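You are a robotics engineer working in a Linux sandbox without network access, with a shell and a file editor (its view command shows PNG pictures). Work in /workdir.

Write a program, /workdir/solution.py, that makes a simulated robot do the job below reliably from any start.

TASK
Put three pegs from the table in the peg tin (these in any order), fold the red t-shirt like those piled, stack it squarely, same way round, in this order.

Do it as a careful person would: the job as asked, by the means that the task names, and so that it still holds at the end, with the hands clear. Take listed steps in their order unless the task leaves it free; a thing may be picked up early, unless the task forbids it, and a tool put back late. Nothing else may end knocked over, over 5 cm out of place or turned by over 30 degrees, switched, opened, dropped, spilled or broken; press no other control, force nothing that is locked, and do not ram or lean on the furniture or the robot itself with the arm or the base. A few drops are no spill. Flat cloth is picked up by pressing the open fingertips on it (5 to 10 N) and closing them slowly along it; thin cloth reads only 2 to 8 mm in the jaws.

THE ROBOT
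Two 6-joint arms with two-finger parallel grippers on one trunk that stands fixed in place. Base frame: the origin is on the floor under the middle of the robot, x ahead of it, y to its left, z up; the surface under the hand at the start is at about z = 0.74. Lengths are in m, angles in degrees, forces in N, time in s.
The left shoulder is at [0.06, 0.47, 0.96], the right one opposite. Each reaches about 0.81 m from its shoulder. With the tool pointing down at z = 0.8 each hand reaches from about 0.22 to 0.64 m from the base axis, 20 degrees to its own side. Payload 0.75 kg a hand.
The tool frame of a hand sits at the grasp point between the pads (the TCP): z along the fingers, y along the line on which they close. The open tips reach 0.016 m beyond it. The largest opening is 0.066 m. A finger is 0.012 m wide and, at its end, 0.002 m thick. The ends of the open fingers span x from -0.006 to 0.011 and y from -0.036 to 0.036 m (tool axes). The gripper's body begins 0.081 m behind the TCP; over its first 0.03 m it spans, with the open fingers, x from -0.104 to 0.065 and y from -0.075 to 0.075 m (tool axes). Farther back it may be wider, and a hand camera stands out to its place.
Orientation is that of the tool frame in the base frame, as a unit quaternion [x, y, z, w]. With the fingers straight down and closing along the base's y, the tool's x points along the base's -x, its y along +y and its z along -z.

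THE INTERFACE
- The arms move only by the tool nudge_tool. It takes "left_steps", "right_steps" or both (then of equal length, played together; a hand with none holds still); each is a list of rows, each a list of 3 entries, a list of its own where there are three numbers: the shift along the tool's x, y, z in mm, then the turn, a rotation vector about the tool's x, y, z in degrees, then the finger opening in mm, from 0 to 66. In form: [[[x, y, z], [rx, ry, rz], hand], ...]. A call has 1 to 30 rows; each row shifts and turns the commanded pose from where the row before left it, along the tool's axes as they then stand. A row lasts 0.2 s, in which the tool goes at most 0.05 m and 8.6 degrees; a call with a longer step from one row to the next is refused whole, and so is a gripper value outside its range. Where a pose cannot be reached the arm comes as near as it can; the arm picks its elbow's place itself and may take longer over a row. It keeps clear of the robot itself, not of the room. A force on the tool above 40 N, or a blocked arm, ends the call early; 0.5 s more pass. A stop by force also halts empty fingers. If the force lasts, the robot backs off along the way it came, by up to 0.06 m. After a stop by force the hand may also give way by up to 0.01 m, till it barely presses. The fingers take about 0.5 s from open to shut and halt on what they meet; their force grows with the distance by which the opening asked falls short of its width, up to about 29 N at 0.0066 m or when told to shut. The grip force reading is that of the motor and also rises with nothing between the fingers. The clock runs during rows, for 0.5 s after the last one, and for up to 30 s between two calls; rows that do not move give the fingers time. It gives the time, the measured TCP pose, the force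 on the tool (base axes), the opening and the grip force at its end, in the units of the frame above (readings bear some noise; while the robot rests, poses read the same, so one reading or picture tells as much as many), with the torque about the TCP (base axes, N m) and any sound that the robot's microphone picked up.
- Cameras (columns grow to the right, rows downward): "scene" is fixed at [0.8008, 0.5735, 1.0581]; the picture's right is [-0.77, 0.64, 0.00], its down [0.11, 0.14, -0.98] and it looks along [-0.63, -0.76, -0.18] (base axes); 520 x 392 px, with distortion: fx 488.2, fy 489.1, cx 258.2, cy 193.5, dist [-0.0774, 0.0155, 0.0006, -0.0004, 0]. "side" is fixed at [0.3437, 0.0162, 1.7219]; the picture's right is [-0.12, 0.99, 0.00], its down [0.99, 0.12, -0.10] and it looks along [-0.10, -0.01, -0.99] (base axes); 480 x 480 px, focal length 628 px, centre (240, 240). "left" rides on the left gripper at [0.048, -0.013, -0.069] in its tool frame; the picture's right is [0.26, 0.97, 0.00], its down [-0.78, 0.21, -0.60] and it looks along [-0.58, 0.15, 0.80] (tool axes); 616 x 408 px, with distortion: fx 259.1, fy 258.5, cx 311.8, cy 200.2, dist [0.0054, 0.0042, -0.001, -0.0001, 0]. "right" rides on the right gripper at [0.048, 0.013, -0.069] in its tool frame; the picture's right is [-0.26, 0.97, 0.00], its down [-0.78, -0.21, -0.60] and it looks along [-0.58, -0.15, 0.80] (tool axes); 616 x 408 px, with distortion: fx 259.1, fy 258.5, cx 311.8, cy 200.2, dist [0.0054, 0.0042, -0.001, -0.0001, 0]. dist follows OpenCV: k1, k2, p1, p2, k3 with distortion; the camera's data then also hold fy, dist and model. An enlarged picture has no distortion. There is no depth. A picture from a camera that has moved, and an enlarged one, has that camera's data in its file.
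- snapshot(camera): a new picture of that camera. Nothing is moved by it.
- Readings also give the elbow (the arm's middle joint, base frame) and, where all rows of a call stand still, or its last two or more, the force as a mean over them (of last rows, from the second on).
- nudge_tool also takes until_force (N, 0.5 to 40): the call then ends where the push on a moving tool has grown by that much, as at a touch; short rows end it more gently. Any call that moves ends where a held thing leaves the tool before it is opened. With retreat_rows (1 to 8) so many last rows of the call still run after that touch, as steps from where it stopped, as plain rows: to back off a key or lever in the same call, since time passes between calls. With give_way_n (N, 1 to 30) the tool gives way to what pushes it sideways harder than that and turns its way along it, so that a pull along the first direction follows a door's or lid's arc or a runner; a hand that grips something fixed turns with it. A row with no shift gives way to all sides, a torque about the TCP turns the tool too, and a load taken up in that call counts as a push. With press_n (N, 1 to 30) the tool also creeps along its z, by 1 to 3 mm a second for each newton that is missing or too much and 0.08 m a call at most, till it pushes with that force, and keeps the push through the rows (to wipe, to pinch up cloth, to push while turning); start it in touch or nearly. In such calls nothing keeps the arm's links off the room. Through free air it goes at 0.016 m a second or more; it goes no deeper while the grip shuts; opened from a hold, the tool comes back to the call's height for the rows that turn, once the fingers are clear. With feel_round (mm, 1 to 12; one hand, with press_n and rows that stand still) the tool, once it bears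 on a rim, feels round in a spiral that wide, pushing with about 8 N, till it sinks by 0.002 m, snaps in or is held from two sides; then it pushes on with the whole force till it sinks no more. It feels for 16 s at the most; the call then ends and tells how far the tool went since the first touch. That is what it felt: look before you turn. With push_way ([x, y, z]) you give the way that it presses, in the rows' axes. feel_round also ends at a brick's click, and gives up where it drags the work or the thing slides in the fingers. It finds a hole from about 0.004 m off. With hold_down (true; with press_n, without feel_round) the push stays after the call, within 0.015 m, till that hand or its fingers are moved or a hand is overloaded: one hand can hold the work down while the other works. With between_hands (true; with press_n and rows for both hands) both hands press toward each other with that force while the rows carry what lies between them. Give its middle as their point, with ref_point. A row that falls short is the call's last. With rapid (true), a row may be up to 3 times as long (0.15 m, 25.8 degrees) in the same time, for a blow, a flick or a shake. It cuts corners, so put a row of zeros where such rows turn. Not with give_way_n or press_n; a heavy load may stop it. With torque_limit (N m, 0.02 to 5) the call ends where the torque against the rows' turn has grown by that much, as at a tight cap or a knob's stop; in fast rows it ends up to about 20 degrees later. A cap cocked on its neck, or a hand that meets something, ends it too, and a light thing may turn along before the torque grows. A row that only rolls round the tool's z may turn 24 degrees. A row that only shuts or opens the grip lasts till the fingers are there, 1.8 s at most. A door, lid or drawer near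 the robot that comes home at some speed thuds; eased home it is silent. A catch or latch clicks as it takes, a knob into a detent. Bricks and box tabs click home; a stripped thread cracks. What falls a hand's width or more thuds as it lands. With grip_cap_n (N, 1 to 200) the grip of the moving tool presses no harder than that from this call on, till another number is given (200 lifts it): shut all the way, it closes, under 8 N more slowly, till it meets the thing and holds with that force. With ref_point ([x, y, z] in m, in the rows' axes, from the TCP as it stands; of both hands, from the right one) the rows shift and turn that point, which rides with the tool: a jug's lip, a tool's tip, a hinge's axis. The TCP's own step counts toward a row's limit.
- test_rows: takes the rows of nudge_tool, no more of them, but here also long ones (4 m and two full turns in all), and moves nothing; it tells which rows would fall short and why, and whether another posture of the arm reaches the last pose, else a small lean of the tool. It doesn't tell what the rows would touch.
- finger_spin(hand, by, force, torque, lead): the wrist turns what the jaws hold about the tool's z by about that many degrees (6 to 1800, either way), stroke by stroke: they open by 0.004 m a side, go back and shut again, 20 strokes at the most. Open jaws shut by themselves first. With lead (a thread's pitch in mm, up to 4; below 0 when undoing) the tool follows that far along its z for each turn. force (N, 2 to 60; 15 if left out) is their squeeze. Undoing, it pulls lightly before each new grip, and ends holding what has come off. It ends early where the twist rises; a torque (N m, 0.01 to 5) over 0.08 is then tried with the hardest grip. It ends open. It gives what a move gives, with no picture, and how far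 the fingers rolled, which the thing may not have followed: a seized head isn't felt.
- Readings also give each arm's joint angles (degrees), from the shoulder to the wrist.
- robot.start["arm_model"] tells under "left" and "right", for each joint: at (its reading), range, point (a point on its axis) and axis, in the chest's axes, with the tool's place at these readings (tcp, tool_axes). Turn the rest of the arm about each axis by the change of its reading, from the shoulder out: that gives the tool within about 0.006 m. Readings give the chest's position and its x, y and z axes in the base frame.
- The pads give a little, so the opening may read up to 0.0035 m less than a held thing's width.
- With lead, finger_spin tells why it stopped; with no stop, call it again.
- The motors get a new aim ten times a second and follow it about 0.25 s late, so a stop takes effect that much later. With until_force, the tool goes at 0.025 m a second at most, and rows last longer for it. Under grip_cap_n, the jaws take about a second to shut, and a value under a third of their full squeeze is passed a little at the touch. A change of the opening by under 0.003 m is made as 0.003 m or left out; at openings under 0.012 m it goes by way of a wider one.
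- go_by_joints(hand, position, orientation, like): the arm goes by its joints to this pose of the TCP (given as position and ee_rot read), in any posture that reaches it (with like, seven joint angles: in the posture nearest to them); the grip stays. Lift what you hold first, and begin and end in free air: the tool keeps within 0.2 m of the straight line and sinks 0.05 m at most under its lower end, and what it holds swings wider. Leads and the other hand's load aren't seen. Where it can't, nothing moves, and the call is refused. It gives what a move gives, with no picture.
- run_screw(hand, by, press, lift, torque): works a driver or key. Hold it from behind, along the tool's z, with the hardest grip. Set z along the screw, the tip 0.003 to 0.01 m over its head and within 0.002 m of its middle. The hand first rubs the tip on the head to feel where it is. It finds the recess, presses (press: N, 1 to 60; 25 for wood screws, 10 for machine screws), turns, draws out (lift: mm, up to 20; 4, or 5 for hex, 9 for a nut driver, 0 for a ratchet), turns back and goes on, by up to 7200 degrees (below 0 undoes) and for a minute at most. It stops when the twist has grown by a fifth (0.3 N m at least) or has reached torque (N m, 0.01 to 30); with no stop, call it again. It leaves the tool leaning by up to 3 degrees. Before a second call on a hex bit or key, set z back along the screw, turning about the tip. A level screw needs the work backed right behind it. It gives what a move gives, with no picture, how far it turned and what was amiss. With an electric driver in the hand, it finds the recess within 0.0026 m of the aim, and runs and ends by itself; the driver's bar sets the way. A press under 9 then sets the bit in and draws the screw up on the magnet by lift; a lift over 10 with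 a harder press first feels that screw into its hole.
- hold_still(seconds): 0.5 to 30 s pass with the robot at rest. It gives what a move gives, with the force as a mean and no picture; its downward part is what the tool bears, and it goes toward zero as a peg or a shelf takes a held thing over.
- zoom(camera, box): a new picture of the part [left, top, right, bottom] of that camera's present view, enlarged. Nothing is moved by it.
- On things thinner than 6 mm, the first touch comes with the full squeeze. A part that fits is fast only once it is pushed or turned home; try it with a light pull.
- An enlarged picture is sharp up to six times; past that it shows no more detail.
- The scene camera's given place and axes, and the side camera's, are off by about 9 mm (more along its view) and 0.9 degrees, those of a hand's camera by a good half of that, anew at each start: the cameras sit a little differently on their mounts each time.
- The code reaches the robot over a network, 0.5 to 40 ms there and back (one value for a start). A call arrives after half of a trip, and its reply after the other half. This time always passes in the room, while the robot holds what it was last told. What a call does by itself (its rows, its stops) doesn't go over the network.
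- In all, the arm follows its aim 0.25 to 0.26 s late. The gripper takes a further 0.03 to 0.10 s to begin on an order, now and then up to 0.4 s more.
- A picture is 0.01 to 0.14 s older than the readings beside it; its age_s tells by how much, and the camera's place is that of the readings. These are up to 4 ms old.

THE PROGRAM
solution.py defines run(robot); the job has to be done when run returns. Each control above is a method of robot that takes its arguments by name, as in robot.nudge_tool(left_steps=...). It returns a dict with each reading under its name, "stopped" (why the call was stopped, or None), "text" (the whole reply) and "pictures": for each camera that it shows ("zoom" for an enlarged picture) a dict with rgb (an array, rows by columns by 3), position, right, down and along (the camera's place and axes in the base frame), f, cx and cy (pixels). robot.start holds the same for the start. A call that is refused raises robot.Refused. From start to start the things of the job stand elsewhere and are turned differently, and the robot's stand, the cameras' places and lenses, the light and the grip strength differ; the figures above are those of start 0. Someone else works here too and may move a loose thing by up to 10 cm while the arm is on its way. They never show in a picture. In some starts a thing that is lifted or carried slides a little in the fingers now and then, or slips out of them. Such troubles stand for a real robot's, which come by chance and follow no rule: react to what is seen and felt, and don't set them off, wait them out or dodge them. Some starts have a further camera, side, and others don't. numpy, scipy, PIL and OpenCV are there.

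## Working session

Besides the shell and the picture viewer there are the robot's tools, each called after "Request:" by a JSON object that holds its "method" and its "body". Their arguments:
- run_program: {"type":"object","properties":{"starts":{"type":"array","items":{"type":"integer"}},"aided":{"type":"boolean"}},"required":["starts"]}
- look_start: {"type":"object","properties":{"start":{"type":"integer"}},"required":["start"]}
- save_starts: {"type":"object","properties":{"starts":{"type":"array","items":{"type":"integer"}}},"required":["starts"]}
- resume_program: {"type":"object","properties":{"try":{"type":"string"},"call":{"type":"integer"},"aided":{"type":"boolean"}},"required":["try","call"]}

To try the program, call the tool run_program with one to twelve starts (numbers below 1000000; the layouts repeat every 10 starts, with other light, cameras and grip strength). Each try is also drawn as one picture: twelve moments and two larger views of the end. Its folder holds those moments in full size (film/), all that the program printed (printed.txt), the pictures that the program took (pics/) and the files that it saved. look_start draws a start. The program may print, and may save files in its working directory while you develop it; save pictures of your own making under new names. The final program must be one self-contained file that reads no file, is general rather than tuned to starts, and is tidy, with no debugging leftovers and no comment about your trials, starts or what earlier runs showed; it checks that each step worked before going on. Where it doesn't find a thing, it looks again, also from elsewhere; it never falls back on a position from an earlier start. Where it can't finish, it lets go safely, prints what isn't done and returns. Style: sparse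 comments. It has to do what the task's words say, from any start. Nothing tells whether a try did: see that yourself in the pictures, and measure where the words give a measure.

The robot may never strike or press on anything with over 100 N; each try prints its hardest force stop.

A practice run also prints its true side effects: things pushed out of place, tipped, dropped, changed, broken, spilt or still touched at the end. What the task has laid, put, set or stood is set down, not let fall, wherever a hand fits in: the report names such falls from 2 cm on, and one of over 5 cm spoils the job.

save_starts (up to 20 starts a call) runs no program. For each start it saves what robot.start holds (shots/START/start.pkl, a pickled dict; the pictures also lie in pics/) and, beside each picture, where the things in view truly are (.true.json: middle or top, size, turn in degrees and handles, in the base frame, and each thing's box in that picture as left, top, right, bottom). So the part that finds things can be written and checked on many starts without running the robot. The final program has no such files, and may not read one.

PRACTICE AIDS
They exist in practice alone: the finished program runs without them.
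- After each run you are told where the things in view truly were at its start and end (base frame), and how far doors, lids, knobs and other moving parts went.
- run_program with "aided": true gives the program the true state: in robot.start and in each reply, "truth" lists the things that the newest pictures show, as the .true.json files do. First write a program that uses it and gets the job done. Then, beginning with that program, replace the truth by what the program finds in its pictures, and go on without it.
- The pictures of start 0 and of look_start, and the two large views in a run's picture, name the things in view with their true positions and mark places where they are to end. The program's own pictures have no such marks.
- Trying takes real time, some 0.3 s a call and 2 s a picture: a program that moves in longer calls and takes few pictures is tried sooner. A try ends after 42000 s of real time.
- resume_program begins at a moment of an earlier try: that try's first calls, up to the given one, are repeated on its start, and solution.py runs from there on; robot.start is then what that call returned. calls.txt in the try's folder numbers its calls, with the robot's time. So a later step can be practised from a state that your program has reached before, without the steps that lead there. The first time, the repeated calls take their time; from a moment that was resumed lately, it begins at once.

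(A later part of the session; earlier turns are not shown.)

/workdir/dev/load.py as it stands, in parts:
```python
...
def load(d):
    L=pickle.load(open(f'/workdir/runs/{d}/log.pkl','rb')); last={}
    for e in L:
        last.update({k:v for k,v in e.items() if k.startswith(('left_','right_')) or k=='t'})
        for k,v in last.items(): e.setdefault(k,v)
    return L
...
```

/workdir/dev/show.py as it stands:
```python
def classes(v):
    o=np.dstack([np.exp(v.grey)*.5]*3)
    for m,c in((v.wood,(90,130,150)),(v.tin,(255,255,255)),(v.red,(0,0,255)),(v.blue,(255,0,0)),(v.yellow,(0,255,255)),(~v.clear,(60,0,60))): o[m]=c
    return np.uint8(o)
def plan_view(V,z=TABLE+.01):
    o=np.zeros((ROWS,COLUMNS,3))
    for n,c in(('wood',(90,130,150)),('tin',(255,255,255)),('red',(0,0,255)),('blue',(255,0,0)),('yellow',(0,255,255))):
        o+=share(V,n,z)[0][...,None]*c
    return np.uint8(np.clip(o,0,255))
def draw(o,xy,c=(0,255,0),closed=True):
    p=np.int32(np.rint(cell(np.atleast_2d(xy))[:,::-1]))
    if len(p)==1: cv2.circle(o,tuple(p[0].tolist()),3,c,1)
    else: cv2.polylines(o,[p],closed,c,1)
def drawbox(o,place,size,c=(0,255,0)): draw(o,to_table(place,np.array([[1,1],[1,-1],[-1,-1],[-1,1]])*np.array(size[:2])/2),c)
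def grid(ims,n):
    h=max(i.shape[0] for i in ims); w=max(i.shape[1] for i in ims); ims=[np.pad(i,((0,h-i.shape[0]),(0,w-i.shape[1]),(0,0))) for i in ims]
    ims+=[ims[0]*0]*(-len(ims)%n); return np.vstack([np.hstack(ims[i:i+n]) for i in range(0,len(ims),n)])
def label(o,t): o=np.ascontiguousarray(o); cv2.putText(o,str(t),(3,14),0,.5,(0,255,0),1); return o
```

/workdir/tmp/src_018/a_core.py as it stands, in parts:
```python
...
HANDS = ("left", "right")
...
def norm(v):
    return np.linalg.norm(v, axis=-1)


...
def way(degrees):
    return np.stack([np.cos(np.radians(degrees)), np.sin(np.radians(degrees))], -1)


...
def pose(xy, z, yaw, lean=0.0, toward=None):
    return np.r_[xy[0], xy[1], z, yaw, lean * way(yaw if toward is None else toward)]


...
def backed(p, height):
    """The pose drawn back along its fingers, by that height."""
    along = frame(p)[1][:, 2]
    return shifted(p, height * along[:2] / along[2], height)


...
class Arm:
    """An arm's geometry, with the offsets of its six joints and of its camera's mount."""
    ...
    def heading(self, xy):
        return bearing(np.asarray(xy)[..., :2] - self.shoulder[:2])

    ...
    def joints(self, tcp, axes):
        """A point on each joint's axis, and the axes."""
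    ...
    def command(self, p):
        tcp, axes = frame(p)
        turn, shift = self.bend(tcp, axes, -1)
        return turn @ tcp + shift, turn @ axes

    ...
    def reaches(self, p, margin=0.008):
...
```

```bash
cd /workdir; cat src/d_shirt.py
```

```text
# ---------------------------------------------------------------- the shirt

# Half the outline of a shirt that lies flat: along it from the collar's tips, and across.
HALF_SHIRT = np.array([(-0.007, 0), (0, 0.055), (-0.018, 0.07), (-0.046, 0.15), (-0.125, 0.22),
                       (-0.19, 0.19), (-0.175, 0.156), (-0.43, 0.156)])
SHIRT = np.r_[HALF_SHIRT[:0:-1] * [1, -1], HALF_SHIRT]
HEM, FLANK = HALF_SHIRT[-1]
COLLAR_X = 0.228
HEM_SPAN = 0.284

# The fold edge's way onto the pile: how far short of its place it is, and how high over the pile.
ONTO_PILE = [(0.225, 0.09), (0.139, 0.125), (0.068, 0.12), (0.031, 0.078), (0.008, 0.035)]


def shirt_depth(points):
    """How far inside the flat shirt's outline the points lie; below 0 outside."""
    place = np.array([0.7, 0.0, 0.0])
    shape = filled(to_table(place, SHIRT))
    return sample(distance_to(~shape) - distance_to(shape), to_table(place, points))


SHIRT_POINTS = lattice(0.5, 0.52, 0.004) + [HEM / 2, 0]
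SHIRT_DEPTH = shirt_depth(SHIRT_POINTS)


class Cloth:
    """The red shirt's outline, from above."""

    def __init__(self, views, area, z, level):
        red, count = share(views, "red", z)
        self.mask = ndimage.binary_fill_holes(largest(grow(grow((red > level) & area, 1), -1)))
        self.points = SPOTS[self.mask]
        if len(self.points) * CELL ** 2 < 0.008:
            raise GiveUp("the red shirt wasn't found")
        self.evidence = blur((2.0 * self.mask - 1) * (count > 0), 1.5)
        self.face_up = (share(views, "yellow", z)[0][grow(self.mask, -4)] > 0.35).sum() > 50

    def tip(self, direction, among=slice(None)):
        points = self.points[among]
        points = points if len(points) else self.points
        reach = points @ unit(direction)
        return points[reach > reach.max() - 0.003].mean(0)

    def corner(self, direction, among):
        """The tip that way, and the way from it into the cloth."""
        tip = self.tip(direction, among)
        return tip, unit(self.points[norm(self.points - tip) < 0.05].mean(0) - tip - 0.005 * direction)

    def depth(self, point, inward):
        """How far the point lies inside the edge, going that way into the cloth."""
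        steps = np.arange(0, 0.07, 0.001)
        return steps[sample(np.float32(self.mask), point - steps[:, None] * inward) > 0.5].max(initial=0.01)

    def corners(self):
        """The corners of the largest triangle in the outline."""
        hull = cv2.convexHull(np.float32(self.points))[:, 0].astype(float)
        a, b = hull[:, None, None] - hull, hull[None, :, None] - hull
        area = a[..., 0] * b[..., 1] - a[..., 1] * b[..., 0]
        return hull[list(np.unravel_index(area.argmax(), area.shape))]

    def fit(self, place, part):
        """The place near this one at which that part of the flat shirt's outline fits best."""
        part = part & (abs(SHIRT_DEPTH) < 0.02)
        middle = SHIRT_POINTS[part].mean(0)
        fitted, _ = refine(self.evidence, SHIRT_POINTS[part] - middle, np.sign(SHIRT_DEPTH[part]),
                           np.r_[to_table(place, middle), place[2]])
        return np.r_[to_table(fitted, -middle), fitted[2]]

    def locate(self):
        """The place of the collar's middle, with the angle from the hem toward it."""
        u, v = SHIRT_POINTS.T
        weights = np.sign(SHIRT_DEPTH) * (abs(SHIRT_DEPTH) < 0.025) * np.where(u < 0.85 * HEM, 0.4, 1)
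        middle = np.array([HEM / 2, 0])
        rough, _ = search(self.evidence, SHIRT_POINTS - middle, weights + 0.2 * (SHIRT_DEPTH > 0),
                          range(-180, 180, 10), norm(SPOTS - self.points.mean(0)) < 0.1, 4)
        rough = np.r_[to_table(rough, -middle), rough[2]]
        collar = self.fit(rough, (u > -0.07) & (abs(v) < 0.13))
        hem = to_table(self.fit(rough, u < -0.24), [HEM, 0])
        return np.r_[collar[:2], bearing(collar[:2] - hem)]

    def locate_hem(self):
        """The same, going by the lower part alone."""
        lower = SHIRT_POINTS[:, 0] < -0.25
        band, middle = lower & (abs(SHIRT_DEPTH) < 0.025), np.array([-0.34, 0])
        rough, _ = search(self.evidence, SHIRT_POINTS[band] - middle, np.sign(SHIRT_DEPTH[band]),
                          range(-180, 180, 6), self.mask, 3)
        return self.fit(np.r_[to_table(rough, -middle), rough[2]], lower)

    def misfit(self, place, below=0.0):
        """The area by which the outline differs from the flat shirt's, sleeves aside, as a share of that."""
        u, v = SHIRT_POINTS.T
        body = ((abs(v) < FLANK - 0.005) | (u < -0.22)) & (u < (below or 1))
        wrong = (2 * sample(np.float32(self.mask), to_table(place, SHIRT_POINTS)) - 1) * SHIRT_DEPTH < -0.003
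        return (wrong & body).sum() / ((SHIRT_DEPTH > 0) & body).sum()

    def sleeves(self, place):
        """How far the shorter sleeve stands out from the body."""
        u, v = to_thing(place, self.points).T
        return min((side * v[u > -0.2]).max(initial=0) for side in (1, -1)) - FLANK


class Folder:
    """Spreads, folds and stacks the shirt."""

    def __init__(self, room):
        self.room, self.body = room, room.body
        self.middle = min(0.006, SPOTS[room.table, 1].max() - 0.25)
        self.length, self.width = room.pile.length + 0.007, room.pile.width + 0.006
        self.cloth = self.place = None

    def make_room(self):
        room = self.room
        half = np.array([(0.2, 0.26), (0.66, 0.26), (0.74, 0.18)])
        room.park_tin(filled(np.r_[half, half[::-1] * [1, -1]] + [0, self.middle])
                      | room.pile_lane(np.array([0.35, self.middle, 0])))
        over = SPOTS[room.pile.mask, 1].max() - (self.middle - 0.24)
        if over > 0:
            room.seek_pile()
            room.slide_pile(room.pile.place + np.r_[(over + 0.035) * way(room.pile.place[2] - 90), 0], (0.03, 0.008, 10))

    def see(self, z=TABLE + 0.004, level=0.55):
        views = []
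        for x, y, height, toe in ((0.27, 0.14, 1.07, 0), (0.4, 0.14, 1.04, 0), (0.36, 0.16, 1.02, 45)):
            views += self.room.look_from({h: pose((x, self.middle + y * SIDE[h]), height, -toe * SIDE[h], -8)
                                          for h in HANDS})
        self.cloth = Cloth(views, self.room.table, z, level)

    def see_heap(self):
        room, views = self.room, []
        middle = self.cloth.points.mean(0)
        for turn in (0, -50):
            views += room.look_from({
                "left": pose(middle + 0.02 * way(turn), TABLE + 0.29, turn - 20, -20),
                "right": pose((middle[0] + 0.002 * turn, middle[1] - 0.32), TABLE + 0.28, 80 + turn / 3, 0)})
        self.cloth = Cloth(views, room.table, TABLE + 0.006, 0.85)

    def outline(self):
        """The outline's points along and across the shirt."""
        return to_thing(self.place, self.cloth.points).T

    # ------------------------------------------------------------ taking hold and letting go

    def holds(self, hands=HANDS, least=0.0006):
        return all(least < self.body.width(h) < 0.012 for h in hands)

    def stances(self, wishes, slack=0):
        """Poses like those wished for that are in reach and keep the hands apart."""
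        arms = self.body.arm
        poses = {h: arms[h].stance(p, slack) for h, p in wishes.items()}
        if len(poses) < 2 or hand_gap(*poses.values()) > 0.04:
            return poses
        inward = unit((wishes["right"] - wishes["left"])[:2])
        choices = [[arms[h].stance(p + np.r_[0, 0, 0, turn, SIDE[h] * apart * inward])
                    for turn in range(-slack, slack + 1, 10) for apart in (0, 9, 18, 30)] for h, p in wishes.items()]
        choices = [[(0.4 * abs(q[3] - p[3]) + norm(q[4:]) + 1.5 * abs(q[4:] @ way(q[3] + 90)), q) for q in options]
                   for options, p in zip(choices, wishes.values())]
        for _, *poses in sorted(((a + b, p, q) for a, p in choices[0] for b, q in choices[1]), key=lambda pair: pair[0]):
            if hand_gap(*poses) > 0.04:
                return dict(zip(wishes, poses))
        return self.pair({h: p[:2] for h, p in wishes.items()}, wishes["left"][2], {h: p[3] for h, p in wishes.items()})

    def pair(self, spots, z, yaws):
        """Poses for both hands over the spots, leant apart as far as is needed."""
        inward = bearing(spots["right"] - spots["left"])
        for apart in range(0, 48, 4):
            poses = {h: arm.eased(pose(spots[h], z, yaws[h], SIDE[h] * apart, inward))
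                     for h, arm in self.body.arm.items()}
            if hand_gap(*poses.values()) > 0.045:
                break
        return poses

    def take(self, edges, bite, opening, slack=0, yaws=None, hover=0.035, firm=0.0013):
        """Pinches up the edges, each a point and the way into the cloth; gives the poses held in, or None."""
        body, held = self.body, {}
        yaws = yaws or {h: wrap(bearing(inward) + 90, body.arm[h].heading(edge), 180)
                        for h, (edge, inward) in edges.items()}
        poses = self.stances({h: pose(np.maximum(edge + bite * inward, [BASE_EDGE - 0.01, -1]), TABLE, yaws[h])
                              for h, (edge, inward) in edges.items()}, slack)
        for deeper in (0, 0.007, 0.014):
            starts, ends, wide = {}, {}, min(opening + 1.5 * deeper, OPEN / 1000)
            for h, (_, inward) in edges.items():
                if h not in held:
                    p = shifted(poses[h], deeper * inward + 0.005 * np.sin(200 * deeper) * way(poses[h][3]))
                    closing = way(p[3] + 90) * (way(p[3] + 90) @ inward) * wide / 2
                    starts[h] = shifted(p, -closing) + dip(p, wide)
                    ends[h] = shifted(p, -0.2 * closing) + dip(p, 0)
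            over, grip = {h: p + hover * UP for h, p in starts.items()}, dict.fromkeys(starts, 1000 * wide)
            if deeper:
                body.move(leg({h: body.aim(h) + 0.006 * UP for h in over}, dict.fromkeys(over, 20), rows=2),
                          leg({h: p + 0.01 * UP for h, p in over.items()}, speed=0.12), leg(over, grip, rows=2))
            elif not body.travel(over, grip, TABLE + hover + 0.07):
                continue
            self.pinch(starts, ends)
            held.update({h: p for h, p in ends.items() if self.holds([h], firm)})
            if len(held) == len(edges):
                return {h: held[h] for h in edges}
        self.let_go(dict.fromkeys(edges, (0, 0)))
        return None

    def pinch(self, starts, ends):
        """Presses the open fingertips down and shuts them, so that the outer one scoops up the edge."""
        body = self.body
        lag = {h: body.lag(h) for h in starts}
        press = {h: lag[h] - 0.0047 * (body.arm[h].radius(p) / 0.37) ** 1.3 * UP for h, p in starts.items()}
        body.move(leg({h: p + lag[h] + 0.01 * UP for h, p in starts.items()}, speed=0.12),
                  leg({h: p + press[h] for h, p in starts.items()}, speed=0.045))
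        for _ in range(2):
            if body.move(leg({h: p + press[h] for h, p in ends.items()}, dict.fromkeys(ends, 0), rows=4),
                         leg({h: p + press[h] + 0.004 * UP for h, p in ends.items()}, rows=2)):
                break

    def let_go(self, onward):
        """Opens the hands and draws them on and up, so that what they held falls flat."""
        body = self.body
        here = {h: body.aim(h) for h in onward}
        grip = {h: min(1000 * body.width(h) + 19, OPEN) for h in onward}
        for _ in range(2):
            if body.move(leg({h: p + 0.004 * UP for h, p in here.items()}, grip, rows=2),
                         leg({h: shifted(p, onward[h], 0.014) for h, p in here.items()}, speed=0.07, rows=2),
                         leg({h: shifted(p, onward[h], 0.085) for h, p in here.items()})):
                break

    def put_down(self, poses, onward):
        body = self.body
        body.move(leg({h: p + dip(p, 0) + body.lag(h) for h, p in poses.items()}, speed=0.08))
        self.let_go(onward)

    # ------------------------------------------------------------ spreading

    def spread(self, untouched):
        """Lays the shirt out flat and face down, with its collar toward the robot."""
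        last, passes = None, 0
        for attempt in range(16):
            self.see()
            cloth = self.cloth
            place, by_hem = cloth.locate(), cloth.locate_hem()
            misfit = cloth.misfit(place)
            body_flat = misfit < 0.019 + 0.004 * passes
            hem_alone = cloth.misfit(by_hem, -0.25) < 0.03 and (
                misfit > 0.05 if last == "shoulders" else misfit > 0.27 and way(by_hem[2])[0] > -0.7)
            self.place = place = by_hem if hem_alone else place
            ahead = way(place[2])[0]
            if misfit > 0.27 and not hem_alone:
                if untouched and attempt < 3:
                    untouched = not self.open_heap()
                else:
                    self.shake_out(attempt)
                last = None
            elif ahead * (1 if cloth.face_up else -1) < -0.3:
                self.turn_over()
                last = None
            elif (body_flat and ahead < -0.98 and not cloth.face_up and cloth.sleeves(place) > 0.027 - 0.003 * passes
                  and abs(place[0] - COLLAR_X - 0.002) < 0.015 + 0.001 * passes and abs(place[1] - self.middle) < 0.03):
                return
            else:
                ends = {"shoulders": self.shoulders(0.14 + 0.02 * (passes % 2)), "hem": self.hem_corners()}
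                dull = "shoulders" if hem_alone or last == "shoulders" and not body_flat else "hem"
                last = min(ends, key=lambda end: max(self.stretch(ends[end]), 0.7) + 0.02 * (end == dull))
                (self.spread_by_hem if last == "hem" else self.spread_by_shoulders)(ends[last])
                passes += 1
        raise GiveUp("the shirt couldn't be laid out flat")

    def stretch(self, edges):
        return max(self.body.arm[h].radius(edge) for h, (edge, _) in edges.items())

    def sides(self):
        """For each hand, the sign of its side across the shirt, as it will lie face down."""
        return {h: SIDE[h] * (1 if self.cloth.face_up else -1) for h in HANDS}

    def shoulders(self, at):
        (u, v), edges = self.outline(), {}
        for h, side in self.sides().items():
            out = min(at, (side * v[u > -0.12]).max(initial=0.03) - 0.015)
            edges[h] = (to_table(self.place, [u[abs(v - side * out) < 0.006].max(initial=-0.1), side * out]),
                        -way(self.place[2] + 20 * side))
        return edges

    def hem_corners(self):
        outward = {h: way(self.place[2] + 135 * side) for h, side in self.sides().items()}
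        return {h: (self.cloth.tip(out, self.outline()[0] < -0.26), -out) for h, out in outward.items()}

    def line(self, place, span, z, yaws):
        return self.pair({h: to_table(place, [0, SIDE[h] * span / 2]) for h in HANDS}, z, yaws)

    def hang(self, held, spot, height, span, toe):
        """Lifts the held edges till the shirt hangs over the spot; False if a hand loses hold."""
< truncated lines 287-296 >
... held["left"][2] > TABLE + 0.1:
            legs = []
        elif abs(turn) > 35:
            legs[1:] = [leg(self.line(np.r_[0.4, spot[1], turn / 2], min(span, 0.24), TABLE + 0.24,
                                      {h: (held[h][3] + yaws[h]) / 2 for h in HANDS})), at((0.4 + lifted) / 2, 0.3)]
        self.body.move(*legs, at(lifted, height + 0.03), at(spot[0], height + 0.03),
                       leg(at(spot[0], height)[0], rows=3))
        return self.holds()

    def lower(self, length, span, end, travel, toe):
        """Lays the hanging shirt out, going that far along x to the end."""
        def at(x, height):
            return self.line(np.r_[x, end[1], 0], span, TABLE + height, {h: -SIDE[h] * toe for h in HANDS})

        def on_slope(height):
            left = height - 0.025 + max(abs(travel) - length + 0.025, 0) * min(1, (height - 0.025) / 0.15)
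            return leg(at(end[0] - np.sign(travel) * min(left, abs(travel)), height))

        heights = (length - 0.03, 0.175, 0.1, 0.05, 0.025)
        if not self.body.move(*map(on_slope, heights)):
            self.body.move(*[on_slope(z) for z in heights if z < max(self.body.aim("left")[2] - TABLE, 0.03)])
        self.put_down(at(end[0], 0.008), {h: (0.022 * np.sign(travel), 0.008 * SIDE[h]) for h in HANDS})

    def lay(self, held, length, span, end, travel, toe):
        if self.hang(held, (end[0] - travel, end[1]), length + 0.03, span, toe):
            self.lower(length, span, end, travel, toe)
        else:
            self.after_slip(held)

    def after_slip(self, held):
        if self.body.aim("left")[2] < TABLE + 0.15 or not any(self.holds([h]) for h in HANDS):
            self.put_down({h: p + 0.01 * UP if self.holds([h]) else self.body.aim(h) for h, p in held.items()},
                          dict.fromkeys(HANDS, (0, 0)))
        else:
            self.trail(0.26)

    def trail(self, span):
        """Lays out what hangs from the raised hands, so that its lowest corners come to lie nearest the robot."""
        self.hang({h: self.body.aim(h) for h in HANDS}, (0.235, self.middle), 0.5, span, 25)
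        self.lower(0.47, span, (0.68, self.middle), 0.445, 25)

    def lay_away(self, held):
        if held:
            self.lay(held, 0.39, HEM_SPAN, (COLLAR_X + 0.41, self.middle), 0.41, 35)

    def spread_by_hem(self, edges):
        self.lay_away(self.take(edges, 0.02, 0.034, 20))

    def spread_by_shoulders(self, edges):
        held = self.take(edges, 0.018, 0.032, 40)
        if held:
            span = norm((held["left"] - held["right"])[:2]) + 0.003
            self.lay(held, 0.35, span, (COLLAR_X + 0.052 + 0.55 * (span / 2 - 0.13), self.middle), -0.4, 70)

    def open_heap(self):
        """Hangs the heap from its two near corners, each in the hand of the other side."""
        self.see_heap()
        corners, middle = self.cloth.corners(), self.cloth.points.mean(0)
        near = sorted(corners[np.argsort(corners[:, 0])[:2]], key=lambda p: -p[1])
        yaw = bearing(near[1] - near[0]) + 90
        held = self.take({h: (p, unit(middle - p)) for h, p in zip(HANDS, near)}, 0.025, 0.045, 40,
                         dict.fromkeys(HANDS, yaw), 0.06)
        if held:
            self.lay_away(self.swap_hands(held, yaw))
        return bool(held)

    def turn_over(self):
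        """Gathers the shirt up on the left by its hem, to hang it the other way round."""
        held = self.take(dict(zip(HANDS[::-1], self.hem_corners().values())), 0.02, 0.034, 20)
        if held and self.hang(held, (0.38, self.middle + 0.03), 0.42, 0.25, 0):
            def at(y, turn, height):
                return self.line(np.r_[0.385, y, turn], 0.23, TABLE + height, dict.fromkeys(HANDS, 0.85 * turn))

            self.body.move(leg(at(0.07, 45, 0.42)), leg(at(0.11, 90, 0.42)), leg(at(0.11, 90, 0.14)))
            self.lay_away(self.swap_hands(at(0.1, 90, 0.02), 77))
        elif held:
            self.after_slip(held)

    def swap_hands(self, held, yaw):
        """Lays the held corners one behind the other, where each hand reaches both, and takes each in the other."""
        spots = {"left": np.array([0.275, -0.01]), "right": np.array([0.505, -0.01])}
        ends = self.stances({h: pose(spots[h], TABLE + 0.008, min(held[h][3] + 80 - yaw, 85)) for h in HANDS}, 30)

        def on_the_way(t):
            poses = {h: held[h] + t * (ends[h] - held[h]) for h in HANDS}
            across = (poses["left"] - poses["right"])[:2]
            wider = max(0.21 + 0.03 * t - norm(across), 0) / 2 * unit(across)
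            return leg({h: shifted(p, SIDE[h] * wider, 0.08) for h, p in poses.items()})

        self.body.move(leg({h: p + 0.03 * UP for h, p in held.items()}, speed=0.15), *map(on_the_way, (0, 0.33, 0.67)),
                       leg({h: p + 0.07 * UP for h, p in ends.items()}),
                       leg({h: p + 0.012 * UP for h, p in ends.items()}, speed=0.12))
        self.put_down(ends, dict.fromkeys(HANDS, (0, 0)))
        for _ in range(2):
            self.see()
            edges = {h: (self.cloth.tip(way(out), norm(self.cloth.points - spots[was]) < 0.08), -way(out))
                     for h, was, out in (("left", "right", -55), ("right", "left", -125))}
            held = self.take(edges, 0.022, 0.036, 40, {"left": -115, "right": -35})
            if held:
                break
        return held

    def shake_out(self, attempt):
        """Hangs the shirt from the corners nearest the robot, which last hung lowest, and lays it out again."""
        body = self.body
        if len(self.cloth.points) * CELL ** 2 < 0.045:
            self.see_heap()
        for out in range(35 + 8 * (attempt % 3), 100, 12):
            edges = {h: self.cloth.corner(way(180 - SIDE[h] * out), arm.radius(self.cloth.points) < 0.68)
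                     for h, arm in body.arm.items()}
            if norm(edges["left"][0] - edges["right"][0]) > 0.12:
                break
        held = self.take(edges, 0.02, 0.038, 30, {h: SIDE[h] * (90 - out) for h in HANDS}, 0.05)
        if not held:
            return
        across = (held["left"] - held["right"])[:2]
        span = min(norm(across), HEM_SPAN)

        def at(part, span):
            place = np.r_[0.36, self.middle, part * wrap(bearing(across) - 90)]
            return leg(self.line(place, span, TABLE + 0.26 - 0.12 * part, {h: part * held[h][3] for h in HANDS}), rows=2)

        body.move(leg({h: p + 0.06 * UP for h, p in held.items()}, speed=0.15), at(0.6, span), at(0, span))
        while self.holds() and span < HEM_SPAN:
            span = min(span + 0.03, HEM_SPAN)
            arrived, reached = body.move(at(0, span)), norm((body.at("left") - body.at("right"))[:2])
            if not arrived or reached < span - 0.02:
                span = reached + 0.004
                break
        if attempt % 5 == 4:
            body.move(leg({"left": body.aim("left") + 0.04 * UP}, {"left": 30}, speed=0.08))
        self.trail(span)

    # ------------------------------------------------------------ folding

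    def lay_over(self, held, spots, height, sweep, yaws=None):
        """Lays the held edges over to the spots, in an arc too low to drag the rest along."""
        half = {h: norm(spots[h] - p[:2]) / 2 for h, p in held.items()}
        ends = self.stances({h: pose(spots[h], TABLE + height, yaws[h] if yaws else p[3]) for h, p in held.items()})

        def at(t, trail):
            rise = {h: max(min((1 - abs(2 * t - 1)) * half[h] + 0.014, 0.9 * half[h] + 0.004), height * (t > 0.5))
                    for h in held}
            return leg({h: raised(p + t * (ends[h] - p), TABLE + rise[h] + trail) + dip(ends[h], 0)
                        for h, p in held.items()}, speed=0.15, rows=2)

        arrived = self.body.move(at(0.02, 0.016), at(0.2, 0.016), at(0.42, 0.016), at(0.6, 0.008), at(0.8, 0), at(1, 0.008))
        if not arrived and all(norm(self.body.aim(h)[:2] - p[:2]) < 1.3 * half[h] for h, p in held.items()):
            ends, sweep = {h: p + 0.01 * UP for h, p in held.items()}, -sweep / 2
        self.put_down(ends, {h: sweep * unit(spots[h] - p[:2]) for h, p in held.items()})

    def fold_side(self, hand, part):
        """Folds in what lies farthest out there on that hand's side, unless that is little."""
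        side, half = -SIDE[hand], self.width / 2 - (0.01 if part == "sleeve" else 0.014)
        along, out = way(self.place[2]), side * way(self.place[2] + 90)
        u, v = self.outline()
        if part == "sleeve":
            edge = self.cloth.tip(out + 0.2 * along, u > -0.23)
        elif part == "hem":
            edge = self.cloth.tip(out, abs(u - u[side * v > half + 0.02].min(initial=0) - 0.04) < 0.004)
        else:
            edge = self.cloth.tip(out)
        flap = (edge - self.place[:2]) @ out - half
        if flap < 0.026:
            return
        bite = min(0.017, flap / 2)
        held = self.take({hand: (edge, -out)}, bite, bite + 0.015, 10)
        if held:
            grip = held[hand][:2]
            self.lay_over(held, {hand: grip - 2 * max((grip - self.place[:2]) @ out - half, 0.008) * out}, 0.016, 0.03)
        self.see()

    def take_end(self, bite, inset, toe, margin):
        """Takes the two corners of the end that is toward the robot."""
        (u, v), grips = self.outline(), {}
        top = np.percentile(u, 99.7)
        for h in HANDS:
            at = -SIDE[h] * (np.percentile(-SIDE[h] * v[abs(top - u - bite - 0.01) < 0.015], 99) - inset)
            end = top if toe else u[abs(v - at) < 0.008].max()
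            grips[h] = to_table(self.place, [end - bite, at]), -way(self.place[2] - SIDE[h] * toe)
        depth = max(self.cloth.depth(*grip) for grip in grips.values())
        edges = {h: (point - depth * inward, inward) for h, (point, inward) in grips.items()}
        yaws = {h: wrap(bearing(inward) + 90, -90, 180) for h, (_, inward) in grips.items()}
        return self.take(edges, depth, depth + margin, 20, yaws, 0.06, 0.0019)

    def fold_over(self):
        """Lays the shoulders over onto the hem, so that the chest shows."""
        held = self.take_end(0.046, 0.017, 32, 0.012)
        if held:
            u, v = self.outline()
            top, hem = np.percentile(u, [99.8, 1])
            aside = np.diff([np.percentile(v[abs(u - at) < 0.03], [2, 98]).mean() for at in (top - 0.07, hem + 0.06)])
            crease = top - self.length - 0.013
            spots = {h: to_table(self.place, to_thing(self.place, p[:2]) * [-1, 1]
                                 + np.r_[2 * crease, aside - 0.004 * SIDE[h]]) for h, p in held.items()}
            self.lay_over(held, spots, 0.03, 0.026, dict.fromkeys(HANDS, -90))

    def see_packet(self):
        self.see(TABLE + 0.012, 0.7)
        place = bounds(self.cloth.mask)[0]
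        self.place = np.r_[place[:2], wrap(place[2], 180, 90)]

    def excess(self):
        """By how much the shirt is longer and wider than those on the pile."""
        return np.ptp(self.outline(), axis=1) - [self.length, self.width]

    def neat(self, slack):
        (longer, wider), area = self.excess(), np.ptp(self.outline(), axis=1).prod()
        return (self.cloth.face_up and abs(longer - 0.005) < 0.026 + slack and abs(wider) < 0.024 + slack
                and len(self.cloth.points) * CELL ** 2 > (0.78 - 4 * slack) * area)

    def fold(self, slack):
        """Folds the sides in and the top over; False if that didn't come out neatly."""
        for hand in HANDS:
            for part in ("sleeve", "hem", "rest", "rest"):
                self.fold_side(hand, part)
        if abs(self.outline()[1]).max() > self.width / 2 + 0.025 + slack:
            return False
        for _ in range(3):
            self.fold_over()
            self.see_packet()
            if self.excess()[0] < 0.13:
                break
        return self.neat(slack)

    # ------------------------------------------------------------ stacking

    def fetch_pile(self):
        """Pushes the pile in line between the folded shirt and the robot; False if it doesn't get there."""
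        room, behind = self.room, self.outline()[0].max() + 0.033 + self.length / 2
        room.seek_pile()
        goal = np.r_[to_table(self.place, [behind, 0]), self.place[2] - 180]
        return goal[0] > BASE_EDGE + 0.045 and room.slide_pile(goal, np.array([0.014, 0.009, 5]), self.cloth.mask) < 3

    def stack(self, slack):
        """Stacks the folded shirt; False if it is still on the table and has to be folded anew."""
        if not self.fetch_pile():
            return False
        for _ in range(3):
            held = self.take_end(0.026, 0.018, 0, 0.016)
            if held and self.draw_onto_pile(held):
                return True
            self.see_packet()
            if not self.neat(slack):
                break
        return False

    def draw_onto_pile(self, held):
        """Draws the shirt up onto the pile by its fold, with only its end trailing; False if it was laid back."""
        body, pile = self.body, self.room.pile
        start = np.r_[to_table(self.place, [self.outline()[0].max(), 0]), self.place[2]]
        end = np.r_[to_table(pile.place, [-self.length / 2 - 0.005, 0]), pile.place[2] + 180]
        grips = {h: to_thing(start, p[:2]) - [0, 0.002 * SIDE[h]] for h, p in held.items()}

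        def at(short, height):
            place = end + short / norm((end - start)[:2]) * (start - end)
            return self.pair({h: to_table(place, grip) for h, grip in grips.items()}, pile.z + height,
                             {h: p[3] + place[2] - start[2] for h, p in held.items()})

        body.move(leg({h: p + 0.03 * UP for h, p in held.items()}, speed=0.1),
                  *[leg(at(*stop), speed=0.16) for stop in ONTO_PILE[:2]])
        if not self.holds():
            body.move(leg({h: p + (0.03 if self.holds([h]) else 0.12) * UP for h, p in held.items()}, speed=0.16))
            self.put_down({h: p + (0.01 if self.holds([h]) else 0.1) * UP for h, p in held.items()},
                          dict.fromkeys(HANDS, 0.014 * way(start[2])))
            return False
        for stop in ONTO_PILE[2:]:
            body.move(leg(at(*stop), speed=0.16))
        self.put_down(at(0, 0.018), dict.fromkeys(HANDS, 0.014 * way(end[2])))
        pile.colour = "stacked"
        return True

    def stacked_squarely(self):
        room, pile, views = self.room, self.room.pile, []
        for p in (room.lookout("right", pile.place, -35), room.lookout("right", pile.place, 35),
                  pose(pile.place[:2] + 0.02, TABLE + 0.33, 0, -18)):
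            views += room.look_from({"right": p, "left": room.stand_by(pile.place)})[1:]
        self.cloth = Cloth(views, room.table, pile.z + 0.012, 0.6)
        points = to_thing(pile.place, self.cloth.points)
        over = np.r_[points.max(0), -points.min(0)] - np.tile([self.length, self.width], 2) / 2
        return self.cloth.face_up and over.min() > -0.025 and over.max() < 0.018
```

```bash
cd /workdir; cat > tmp/p46.py <<'E'
exec(open('/workdir/dev/load.py').read())
L=load('019_start46')
m=L[0]['arm_model']['right']
for k in m: print(k,m[k])
a=Arm('right',L[0]); a.offsets=L[46]['offsets']['right']; print(np.degrees(a.offsets[:6]))
def q(p):
    tcp,axes=a.command(p); P,A=a.joints(tcp,axes); w=P[3]; e=P[2]
    up=(e-a.shoulder)/a.upper
    return dict(r=round(norm(w-a.shoulder),3),wz=round(w[2],3),j2=round(np.degrees(np.arctan2(up[:2]@way(a.heading(w)),up[2]))),elb=round(np.degrees(np.arccos(up@A[3]))),wr=round(np.degrees(np.arccos(A[3]@A[5]))),ok=a.reaches(p))
for lean in (0,5,10,15,20,25):
  for z in (.838,.79,.738):
    p=backed(pose((.323,-.363),.738,18,lean),z-.738); print(lean,z,q(p))
import glob
# joint-angle extremes over real runs
J=[]
for d in glob.glob('/workdir/runs/01[79]_start*/log.pkl'):
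    for e in pickle.load(open(d,'rb')):
        for h in HANDS:
            if h+'_joint angles' in e: J.append(e[h+'_joint angles'])
J=np.array(J); print(J.min(0),J.max(0))
E
python tmp/p46.py; sed -n 284,298p src/d_shirt.py
```

```text
at [26.48, -0.62, 0.0, 88.45, -0.06, 93.36, 26.39]
range [[-175.0, 175.0], [-104.0, 70.0], [0.0, 0.0], [2.0, 178.0], [-175.0, 175.0], [-105.0, 126.0], [-175.0, 175.0]]
point [[0.06, -0.47, -0.048], [0.06, -0.47, 0.0], [0.06, -0.47, 0.0], [0.1104, -0.4449, 0.3006], [0.2893, -0.3558, 0.3082], [0.3787, -0.3113, 0.312], [0.3768, -0.3123, 0.2073]]
axis [[0.0, 0.0, 1.0], [-0.4458, 0.8951, 0.0], [0.0, 0.0, 0.0], [-0.4458, 0.8951, 0.0], [0.8945, 0.4455, 0.0378], [-0.4458, 0.8951, -0.0011], [-0.0182, -0.0102, -0.9998]]
slides [False, False, False, False, False, False, False]
tcp [0.3752, -0.3133, 0.1123]
tool_axes [[-0.9998, -0.0006, 0.0174], [-0.0007, 0.9999, -0.0102], [-0.0174, -0.0102, -0.9998]]
[-0.27247799  0.14561114  0.01545457  1.90619261 -1.02641461  2.3083624 ]
0 0.838 {'r': np.float64(0.301), 'wz': np.float64(1.055), 'j2': 12, 'elb': 120, 'wr': 48, 'ok': np.True_}
0 0.79 {'r': np.float64(0.29), 'wz': np.float64(1.007), 'j2': 20, 'elb': 123, 'wr': 38, 'ok': np.True_}
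0 0.738 {'r': np.float64(0.286), 'wz': np.float64(0.955), 'j2': 30, 'elb': 124, 'wr': 27, 'ok': np.True_}
5 0.838 {'r': np.float64(0.275), 'wz': np.float64(1.054), 'j2': 8, 'elb': 126, 'wr': 42, 'ok': np.True_}
5 0.79 {'r': np.float64(0.267), 'wz': np.float64(1.006), 'j2': 17, 'elb': 128, 'wr': 31, 'ok': np.True_}
5 0.738 {'r': np.float64(0.267), 'wz': np.float64(0.954), 'j2': 29, 'elb': 128, 'wr': 20, 'ok': np.True_}
10 0.838 {'r': np.float64(0.248), 'wz': np.float64(1.051), 'j2': 4, 'elb': 132, 'wr': 35, 'ok': np.True_}
10 0.79 {'r': np.float64(0.243), 'wz': np.float64(1.003), 'j2': 15, 'elb': 133, 'wr': 24, 'ok': np.True_}
10 0.738 {'r': np.float64(0.249), 'wz': np.float64(0.951), 'j2': 27, 'elb': 132, 'wr': 12, 'ok': np.True_}
15 0.838 {'r': np.float64(0.221), 'wz': np.float64(1.047), 'j2': 0, 'elb': 137, 'wr': 29, 'ok': np.True_}
15 0.79 {'r': np.float64(0.22), 'wz': np.float64(0.999), 'j2': 12, 'elb': 137, 'wr': 16, 'ok': np.True_}
15 0.738 {'r': np.float64(0.231), 'wz': np.float64(0.948), 'j2': 27, 'elb': 135, 'wr': 4, 'ok': np.True_}
20 0.838 {'r': np.float64(0.194), 'wz': np.float64(1.042), 'j2': -5, 'elb': 143, 'wr': 23, 'ok': np.True_}
20 0.79 {'r': np.float64(0.196), 'wz': np.float64(0.994), 'j2': 11, 'elb': 142, 'wr': 8, 'ok': np.True_}
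20 0.738 {'r': np.float64(0.213), 'wz': np.float64(0.942), 'j2': 27, 'elb': 139, 'wr': 5, 'ok': np.True_}
25 0.838 {'r': np.float64(0.166), 'wz': np.float64(1.035), 'j2': -9, 'elb': 148, 'wr': 17, 'ok': np.True_}
25 0.79 {'r': np.float64(0.173), 'wz': np.float64(0.987), 'j2': 10, 'elb': 147, 'wr': 2, 'ok': np.True_}
25 0.738 {'r': np.float64(0.197), 'wz': np.float64(0.935), 'j2': 28, 'elb': 142, 'wr': 14, 'ok': np.True_}
[ -28.5  -25.9    0.    26.   -96.1   -1.1 -163.7] [ 71.3  70.5   0.  152.5 122.4 123.1 154.9]

    def hang(self, held, spot, height, span, toe):
        """Lifts the held edges till the shirt hangs over the spot; False if a hand loses hold."""
        yaws = {h: -SIDE[h] * toe for h in HANDS}

        def at(x, up):
            return leg(self.line(np.r_[x, spot[1], 0], span, TABLE + up, yaws))

        here = np.mean([p[0] for p in held.values()])
        lifted = here + np.clip(spot[0] - here, -0.22, 0.22)
        legs = [leg({h: p + 0.06 * UP for h, p in held.items()}, speed=0.15), at((here + lifted) / 2, 0.2)]
        turn = wrap(bearing((held["left"] - held["right"])[:2]) - 90)
        if held["left"][2] > TABLE + 0.1:
            legs = []
        elif abs(turn) > 35:
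```

```bash
cd /workdir; cat > tmp/p47.py <<'E'
exec(open('/workdir/dev/load.py').read())
import collections
C=collections.defaultdict(list)
for d in sorted(glob.glob('/workdir/runs/01[79]_start*')):
    L=load(d.split('/')[-1])
    for e in L:
        if e['call']=='nudge_tool':
            for h in HANDS:
                j=e[h+'_joint angles']
                if h+'_steps' in e['kw'] and (j[5]<22 or abs(j[4])>70): C[e['who'].split('<')[0]+'<'+e['who'].split('<')[1],h].append((d[-2:],round(j[4]),round(j[5])))
        if e['call']=='nudge_tool' and ('out of reach' in e['text'] or e['stopped']): print(d[-11:],e['n'],e['who'],e['stopped'],[l for l in e['text'].split('\n') if 'reach' in l][:1])
for k,v in C.items(): print(k,len(v),v[:8])
E
python tmp/p47.py | cut -c1-330
```

```text
017_start28 111 lay<lay_away<open_heap<spread stopped in row 15 (right hand): the force on the tool passed its limit at 40 N (the readings are from after the stop); the commanded pose is now the measured one []
017_start29 159 lay<spread_by_shoulders<spread<work stopped in row 19 (right hand): the held thing left the tool; the commanded pose is now the measured one []
017_start32 227 pinch<take<take_end<fold_over None ["left hand out of reach, approached as far as the arm can: row 5 (row 5: the arm would meet the robot's body; short by 0.004 m and 0.0 degrees)"]
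019_start49 155 see_heap<shake_out<spread<work stopped in row 6 (right hand): the arm was blocked; the commanded pose is now the measured one []
019_start50 251 pinch<take<take_end<fold_over stopped in row 5 (left hand): the force on the tool passed its limit at 46 N (the readings are from after the stop); the commanded pose is now the measured one []
('lay_over<fold_over', 'right') 10 [('28', 1, 10), ('30', 1, 15), ('32', -3, 15), ('33', -4, 13), ('34', 4, 12), ('35', 1, 14), ('38', 3, 10), ('39', 2, 20)]
('put_down<lay_over', 'right') 11 [('28', 3, -1), ('30', 4, 14), ('31', -1, 21), ('32', -2, 18), ('33', 0, 13), ('34', 7, 12), ('35', 2, 13), ('38', 6, 10)]
('let_go<put_down', 'right') 3 [('28', 5, 11), ('34', 9, 22), ('38', 6, 21)]
('pick_peg<stow_pegs', 'right') 46 [('29', 54, 20), ('31', 34, 21), ('31', 51, 16), ('31', 37, 20), ('31', 62, 20), ('32', -45, 20), ('32', -52, 17), ('32', -96, 9)]
('pinch<take', 'left') 16 [('29', 0, 20), ('39', 0, 21), ('49', 1, 21), ('50', 59, 18), ('50', 57, 19), ('50', 56, 18), ('50', 53, 18), ('50', 49, 19)]
('take<open_heap', 'right') 1 [('29', -28, 13)]
('pinch<take', 'right') 13 [('29', -55, 8), ('29', -44, 11), ('42', 13, 19), ('42', 11, 18), ('50', 73, 25), ('50', 71, 26), ('50', 71, 26), ('50', 78, 31)]
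('lay_over<fold_over', 'left') 3 [('34', 2, 20), ('35', 0, 21), ('45', -4, 5)]
('put_down<lay_over', 'left') 3 [('34', 2, 16), ('35', 2, 21), ('45', -2, 4)]
('slide_pile<fetch_pile', 'right') 4 [('34', 65, 22), ('34', 54, 22), ('47', 57, 22), ('47', 55, 22)]
('slide_pile<return_pile', 'right') 5 [('34', -64, 15), ('34', -95, 16), ('34', -89, 14), ('34', -76, 13), ('34', -67, 13)]
('put_down<stack', 'left') 1 [('38', 29, 22)]
('aim_at_peg<pick_peg', 'right') 14 [('41', 34, 17), ('41', 45, 14), ('41', 4, 19), ('41', 4, 16), ('42', -47, 20), ('46', 32, 20), ('46', 41, 16), ('51', 34, 22)]
('take<turn_over', 'right') 1 [('42', 11, 22)]
('put_down<lower', 'right') 3 [('43', 1, 22), ('49', 4, 18), ('50', 3, 16)]
('let_go<put_down', 'left') 1 [('45', 3, 19)]
('take<take_end', 'left') 3 [('50', 49, 21), ('50', 47, 21), ('50', 47, 22)]
('place_peg<stow_pegs', 'right') 2 [('51', 6, 16), ('51', 4, 20)]
```

```bash
cd /workdir; cat tmp/t1.py tmp/v1.py tmp/v2.py tmp/v5.py; cat src/e_run.py
```

```text
exec(open('/workdir/dev/load.py').read())
for s in sys.argv[2].split(','):
    L=load(f'{sys.argv[1]}_start{s}'); last=None; print('==',s)
    T={}
    for e in L:
        for t in e.get('truth') or []: T[t['name']]=t
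        ks=[k for k in T if 'yellow' in k or 'blue' in k and 'peg' not in k]
        now=np.array([np.r_[T[k]['centre'],T[k]['yaw']/100] for k in ks]).ravel()
        if last is None or len(now)!=len(last) or abs(now-last).max()>0.004:
            print(e['n'],e['t'],e['who'][:40],*[f"{k[:6]} {np.round(T[k]['centre'],3).tolist()} {T[k]['yaw']:.0f}" for k in ks]); last=now
print(T.keys()); print([T[k] for k in ks])
exec(open('/workdir/dev/load.py').read())
ims=[]
for s in sys.argv[2].split(','):
    L=load(f'{sys.argv[1]}_start{s}'); T={}
    for e in L:
        for t in e.get('truth') or []: T[t['name']]=t
    r,y=T['red t-shirt'],T['folded yellow t-shirt']; P=np.r_[y['centre'][:2],y['yaw']+90]
    print(s,'top',r['top_z'],'centre',(1e3*to_thing(P,r['centre'][:2])).round(),'neck',(1e3*to_thing(P,r['neck'][:2])).round(),r['neck'][2],'corners',(1e3*to_thing(P,np.array(r['corners'])[:,:2])).round().astype(int).tolist(),r['lies_open'])
    tags=[t for t in dict.fromkeys(e['tag'] for e in L if e.get('tag')) if 'work' in t and '>' not in t]
    if not tags: continue
    V=tagged(L,tags[-1])
    for v in (V[0],V[2],V[4]): ims.append(label(redcrop(v.rgb,290,22),s))
save('a.png',grid(ims,6))
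exec(open('/workdir/dev/load.py').read())
ims=[]
for s in sys.argv[2].split(','):
    L=load(f'{sys.argv[1]}_start{s}')
    tags=[t for t in dict.fromkeys(e['tag'] for e in L if e.get('tag')) if 'work' in t and '>' not in t]
    if not tags: continue
    V=tagged(L,tags[-1])
    for v in (V[1],V[3]): ims.append(label(redcrop(v.rgb,280,22),s))
    ims.append(label(redcrop(peeked(L,tags[-1],'scene'),280,12),s))
save('a.png',grid(ims,6))
exec(open('/workdir/dev/load.py').read())
import re
ims=[]
for s in sys.argv[2].split(','):
    L=load(f'{sys.argv[1]}_start{s}')
    tag=[t for t in dict.fromkeys(e['tag'] for e in L if e.get('tag')) if 'work' in t and '>' not in t][-1]
    V=tagged(L,tag); T={}
    for e in L:
        if e['n']<=V[-1].e['n']+2:
            for t in e.get('truth') or []: T[t['name']]=t
    r,y=T['red t-shirt'],T['folded yellow t-shirt']; P=np.r_[y['centre'][:2],y['yaw']+90]
    line=[l for l in open(f'/workdir/runs/{sys.argv[1]}_start{s}/log.txt') if l.startswith('SEE '+tag)][0]
    est=np.array(eval(line.split('pile')[1]))
    R=[v for v in V if v.hand=='right']
    c=Cloth(R,np.ones((ROWS,COLUMNS),bool),.794,.6)
    p=to_thing(est,c.points); q=to_thing(P,np.r_[np.array(r['corners'])[:,:2],[r['neck'][:2]]])
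    b=bounds(c.mask)
    print(s,'pile err',(1e3*to_thing(P,est[:2])).round(),round(est[2]-P[2],1),'seen',(1e3*np.r_[p.max(0),-p.min(0)]-[114.5,94.5]*2).round(),'true corners',(1e3*np.r_[q.max(0),-q.min(0)]-[114.5,94.5]*2).round(),'box',np.round(b[1:],3),'turn',round(wrap(b[0][2]-est[2],0,90),1),'fill',round(c.mask.sum()*CELL**2/b[1]/b[2],3))
    o=np.uint8(plan_rgb(R,.794)); o[c.mask&~grow(c.mask,-1)]=(255,255,255); drawbox(o,P,(.229,.189))
    for k in to_table(P,q): cv2.circle(o,tuple(np.rint(cell(k)[::-1]).astype(int).tolist()),1,(0,0,255),-1)
    ims.append(label(cv2.resize(cut(o,P[0]+.15,P[0]-.15,P[1]+.15,P[1]-.15),(350,350),interpolation=cv2.INTER_CUBIC),s))
save('a.png',grid(ims,5))


# ---------------------------------------------------------------- the job

STEPS = ["pegs in the tin", "shirt folded", "shirt stacked"]


def work(room, undone):
    room.survey()
    if not room.stow_pegs():
        raise GiveUp("a peg couldn't be taken")
    folder = Folder(room)
    for slack in (0, 0.006, 0.012):
        undone[:] = STEPS[1:]
        if not room.return_pile():
            raise GiveUp("the pile couldn't be put back to fold the shirt anew")
        folder.make_room()
        folder.spread(untouched=not slack)
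        if folder.fold(slack):
            undone[:] = STEPS[2:]
            if folder.stack(slack + 0.004):
                break
    else:
        raise GiveUp("the shirt couldn't be brought onto the pile neatly folded")
    if not folder.stacked_squarely():
        raise GiveUp("the shirt doesn't lie squarely on the pile")
    undone.clear()


def run(robot):
    room, undone = Room(robot), list(STEPS)
    try:
        work(room, undone)
    except GiveUp as reason:
        print(f"Stopped: {reason}.")
    for name, put_back in (("pile back in its place", room.return_pile), ("tin back in its place", room.return_tin)):
        try:
            if not put_back():
                undone.append(name)
        except GiveUp:
            undone.append(name)
    room.body.travel({h: pose((0.3, 0.2 * SIDE[h]), 1.05, 0) for h in HANDS}, dict.fromkeys(HANDS, OPEN))
    print("Not done: " + ", ".join(undone) + "." if undone else "Done.")
```

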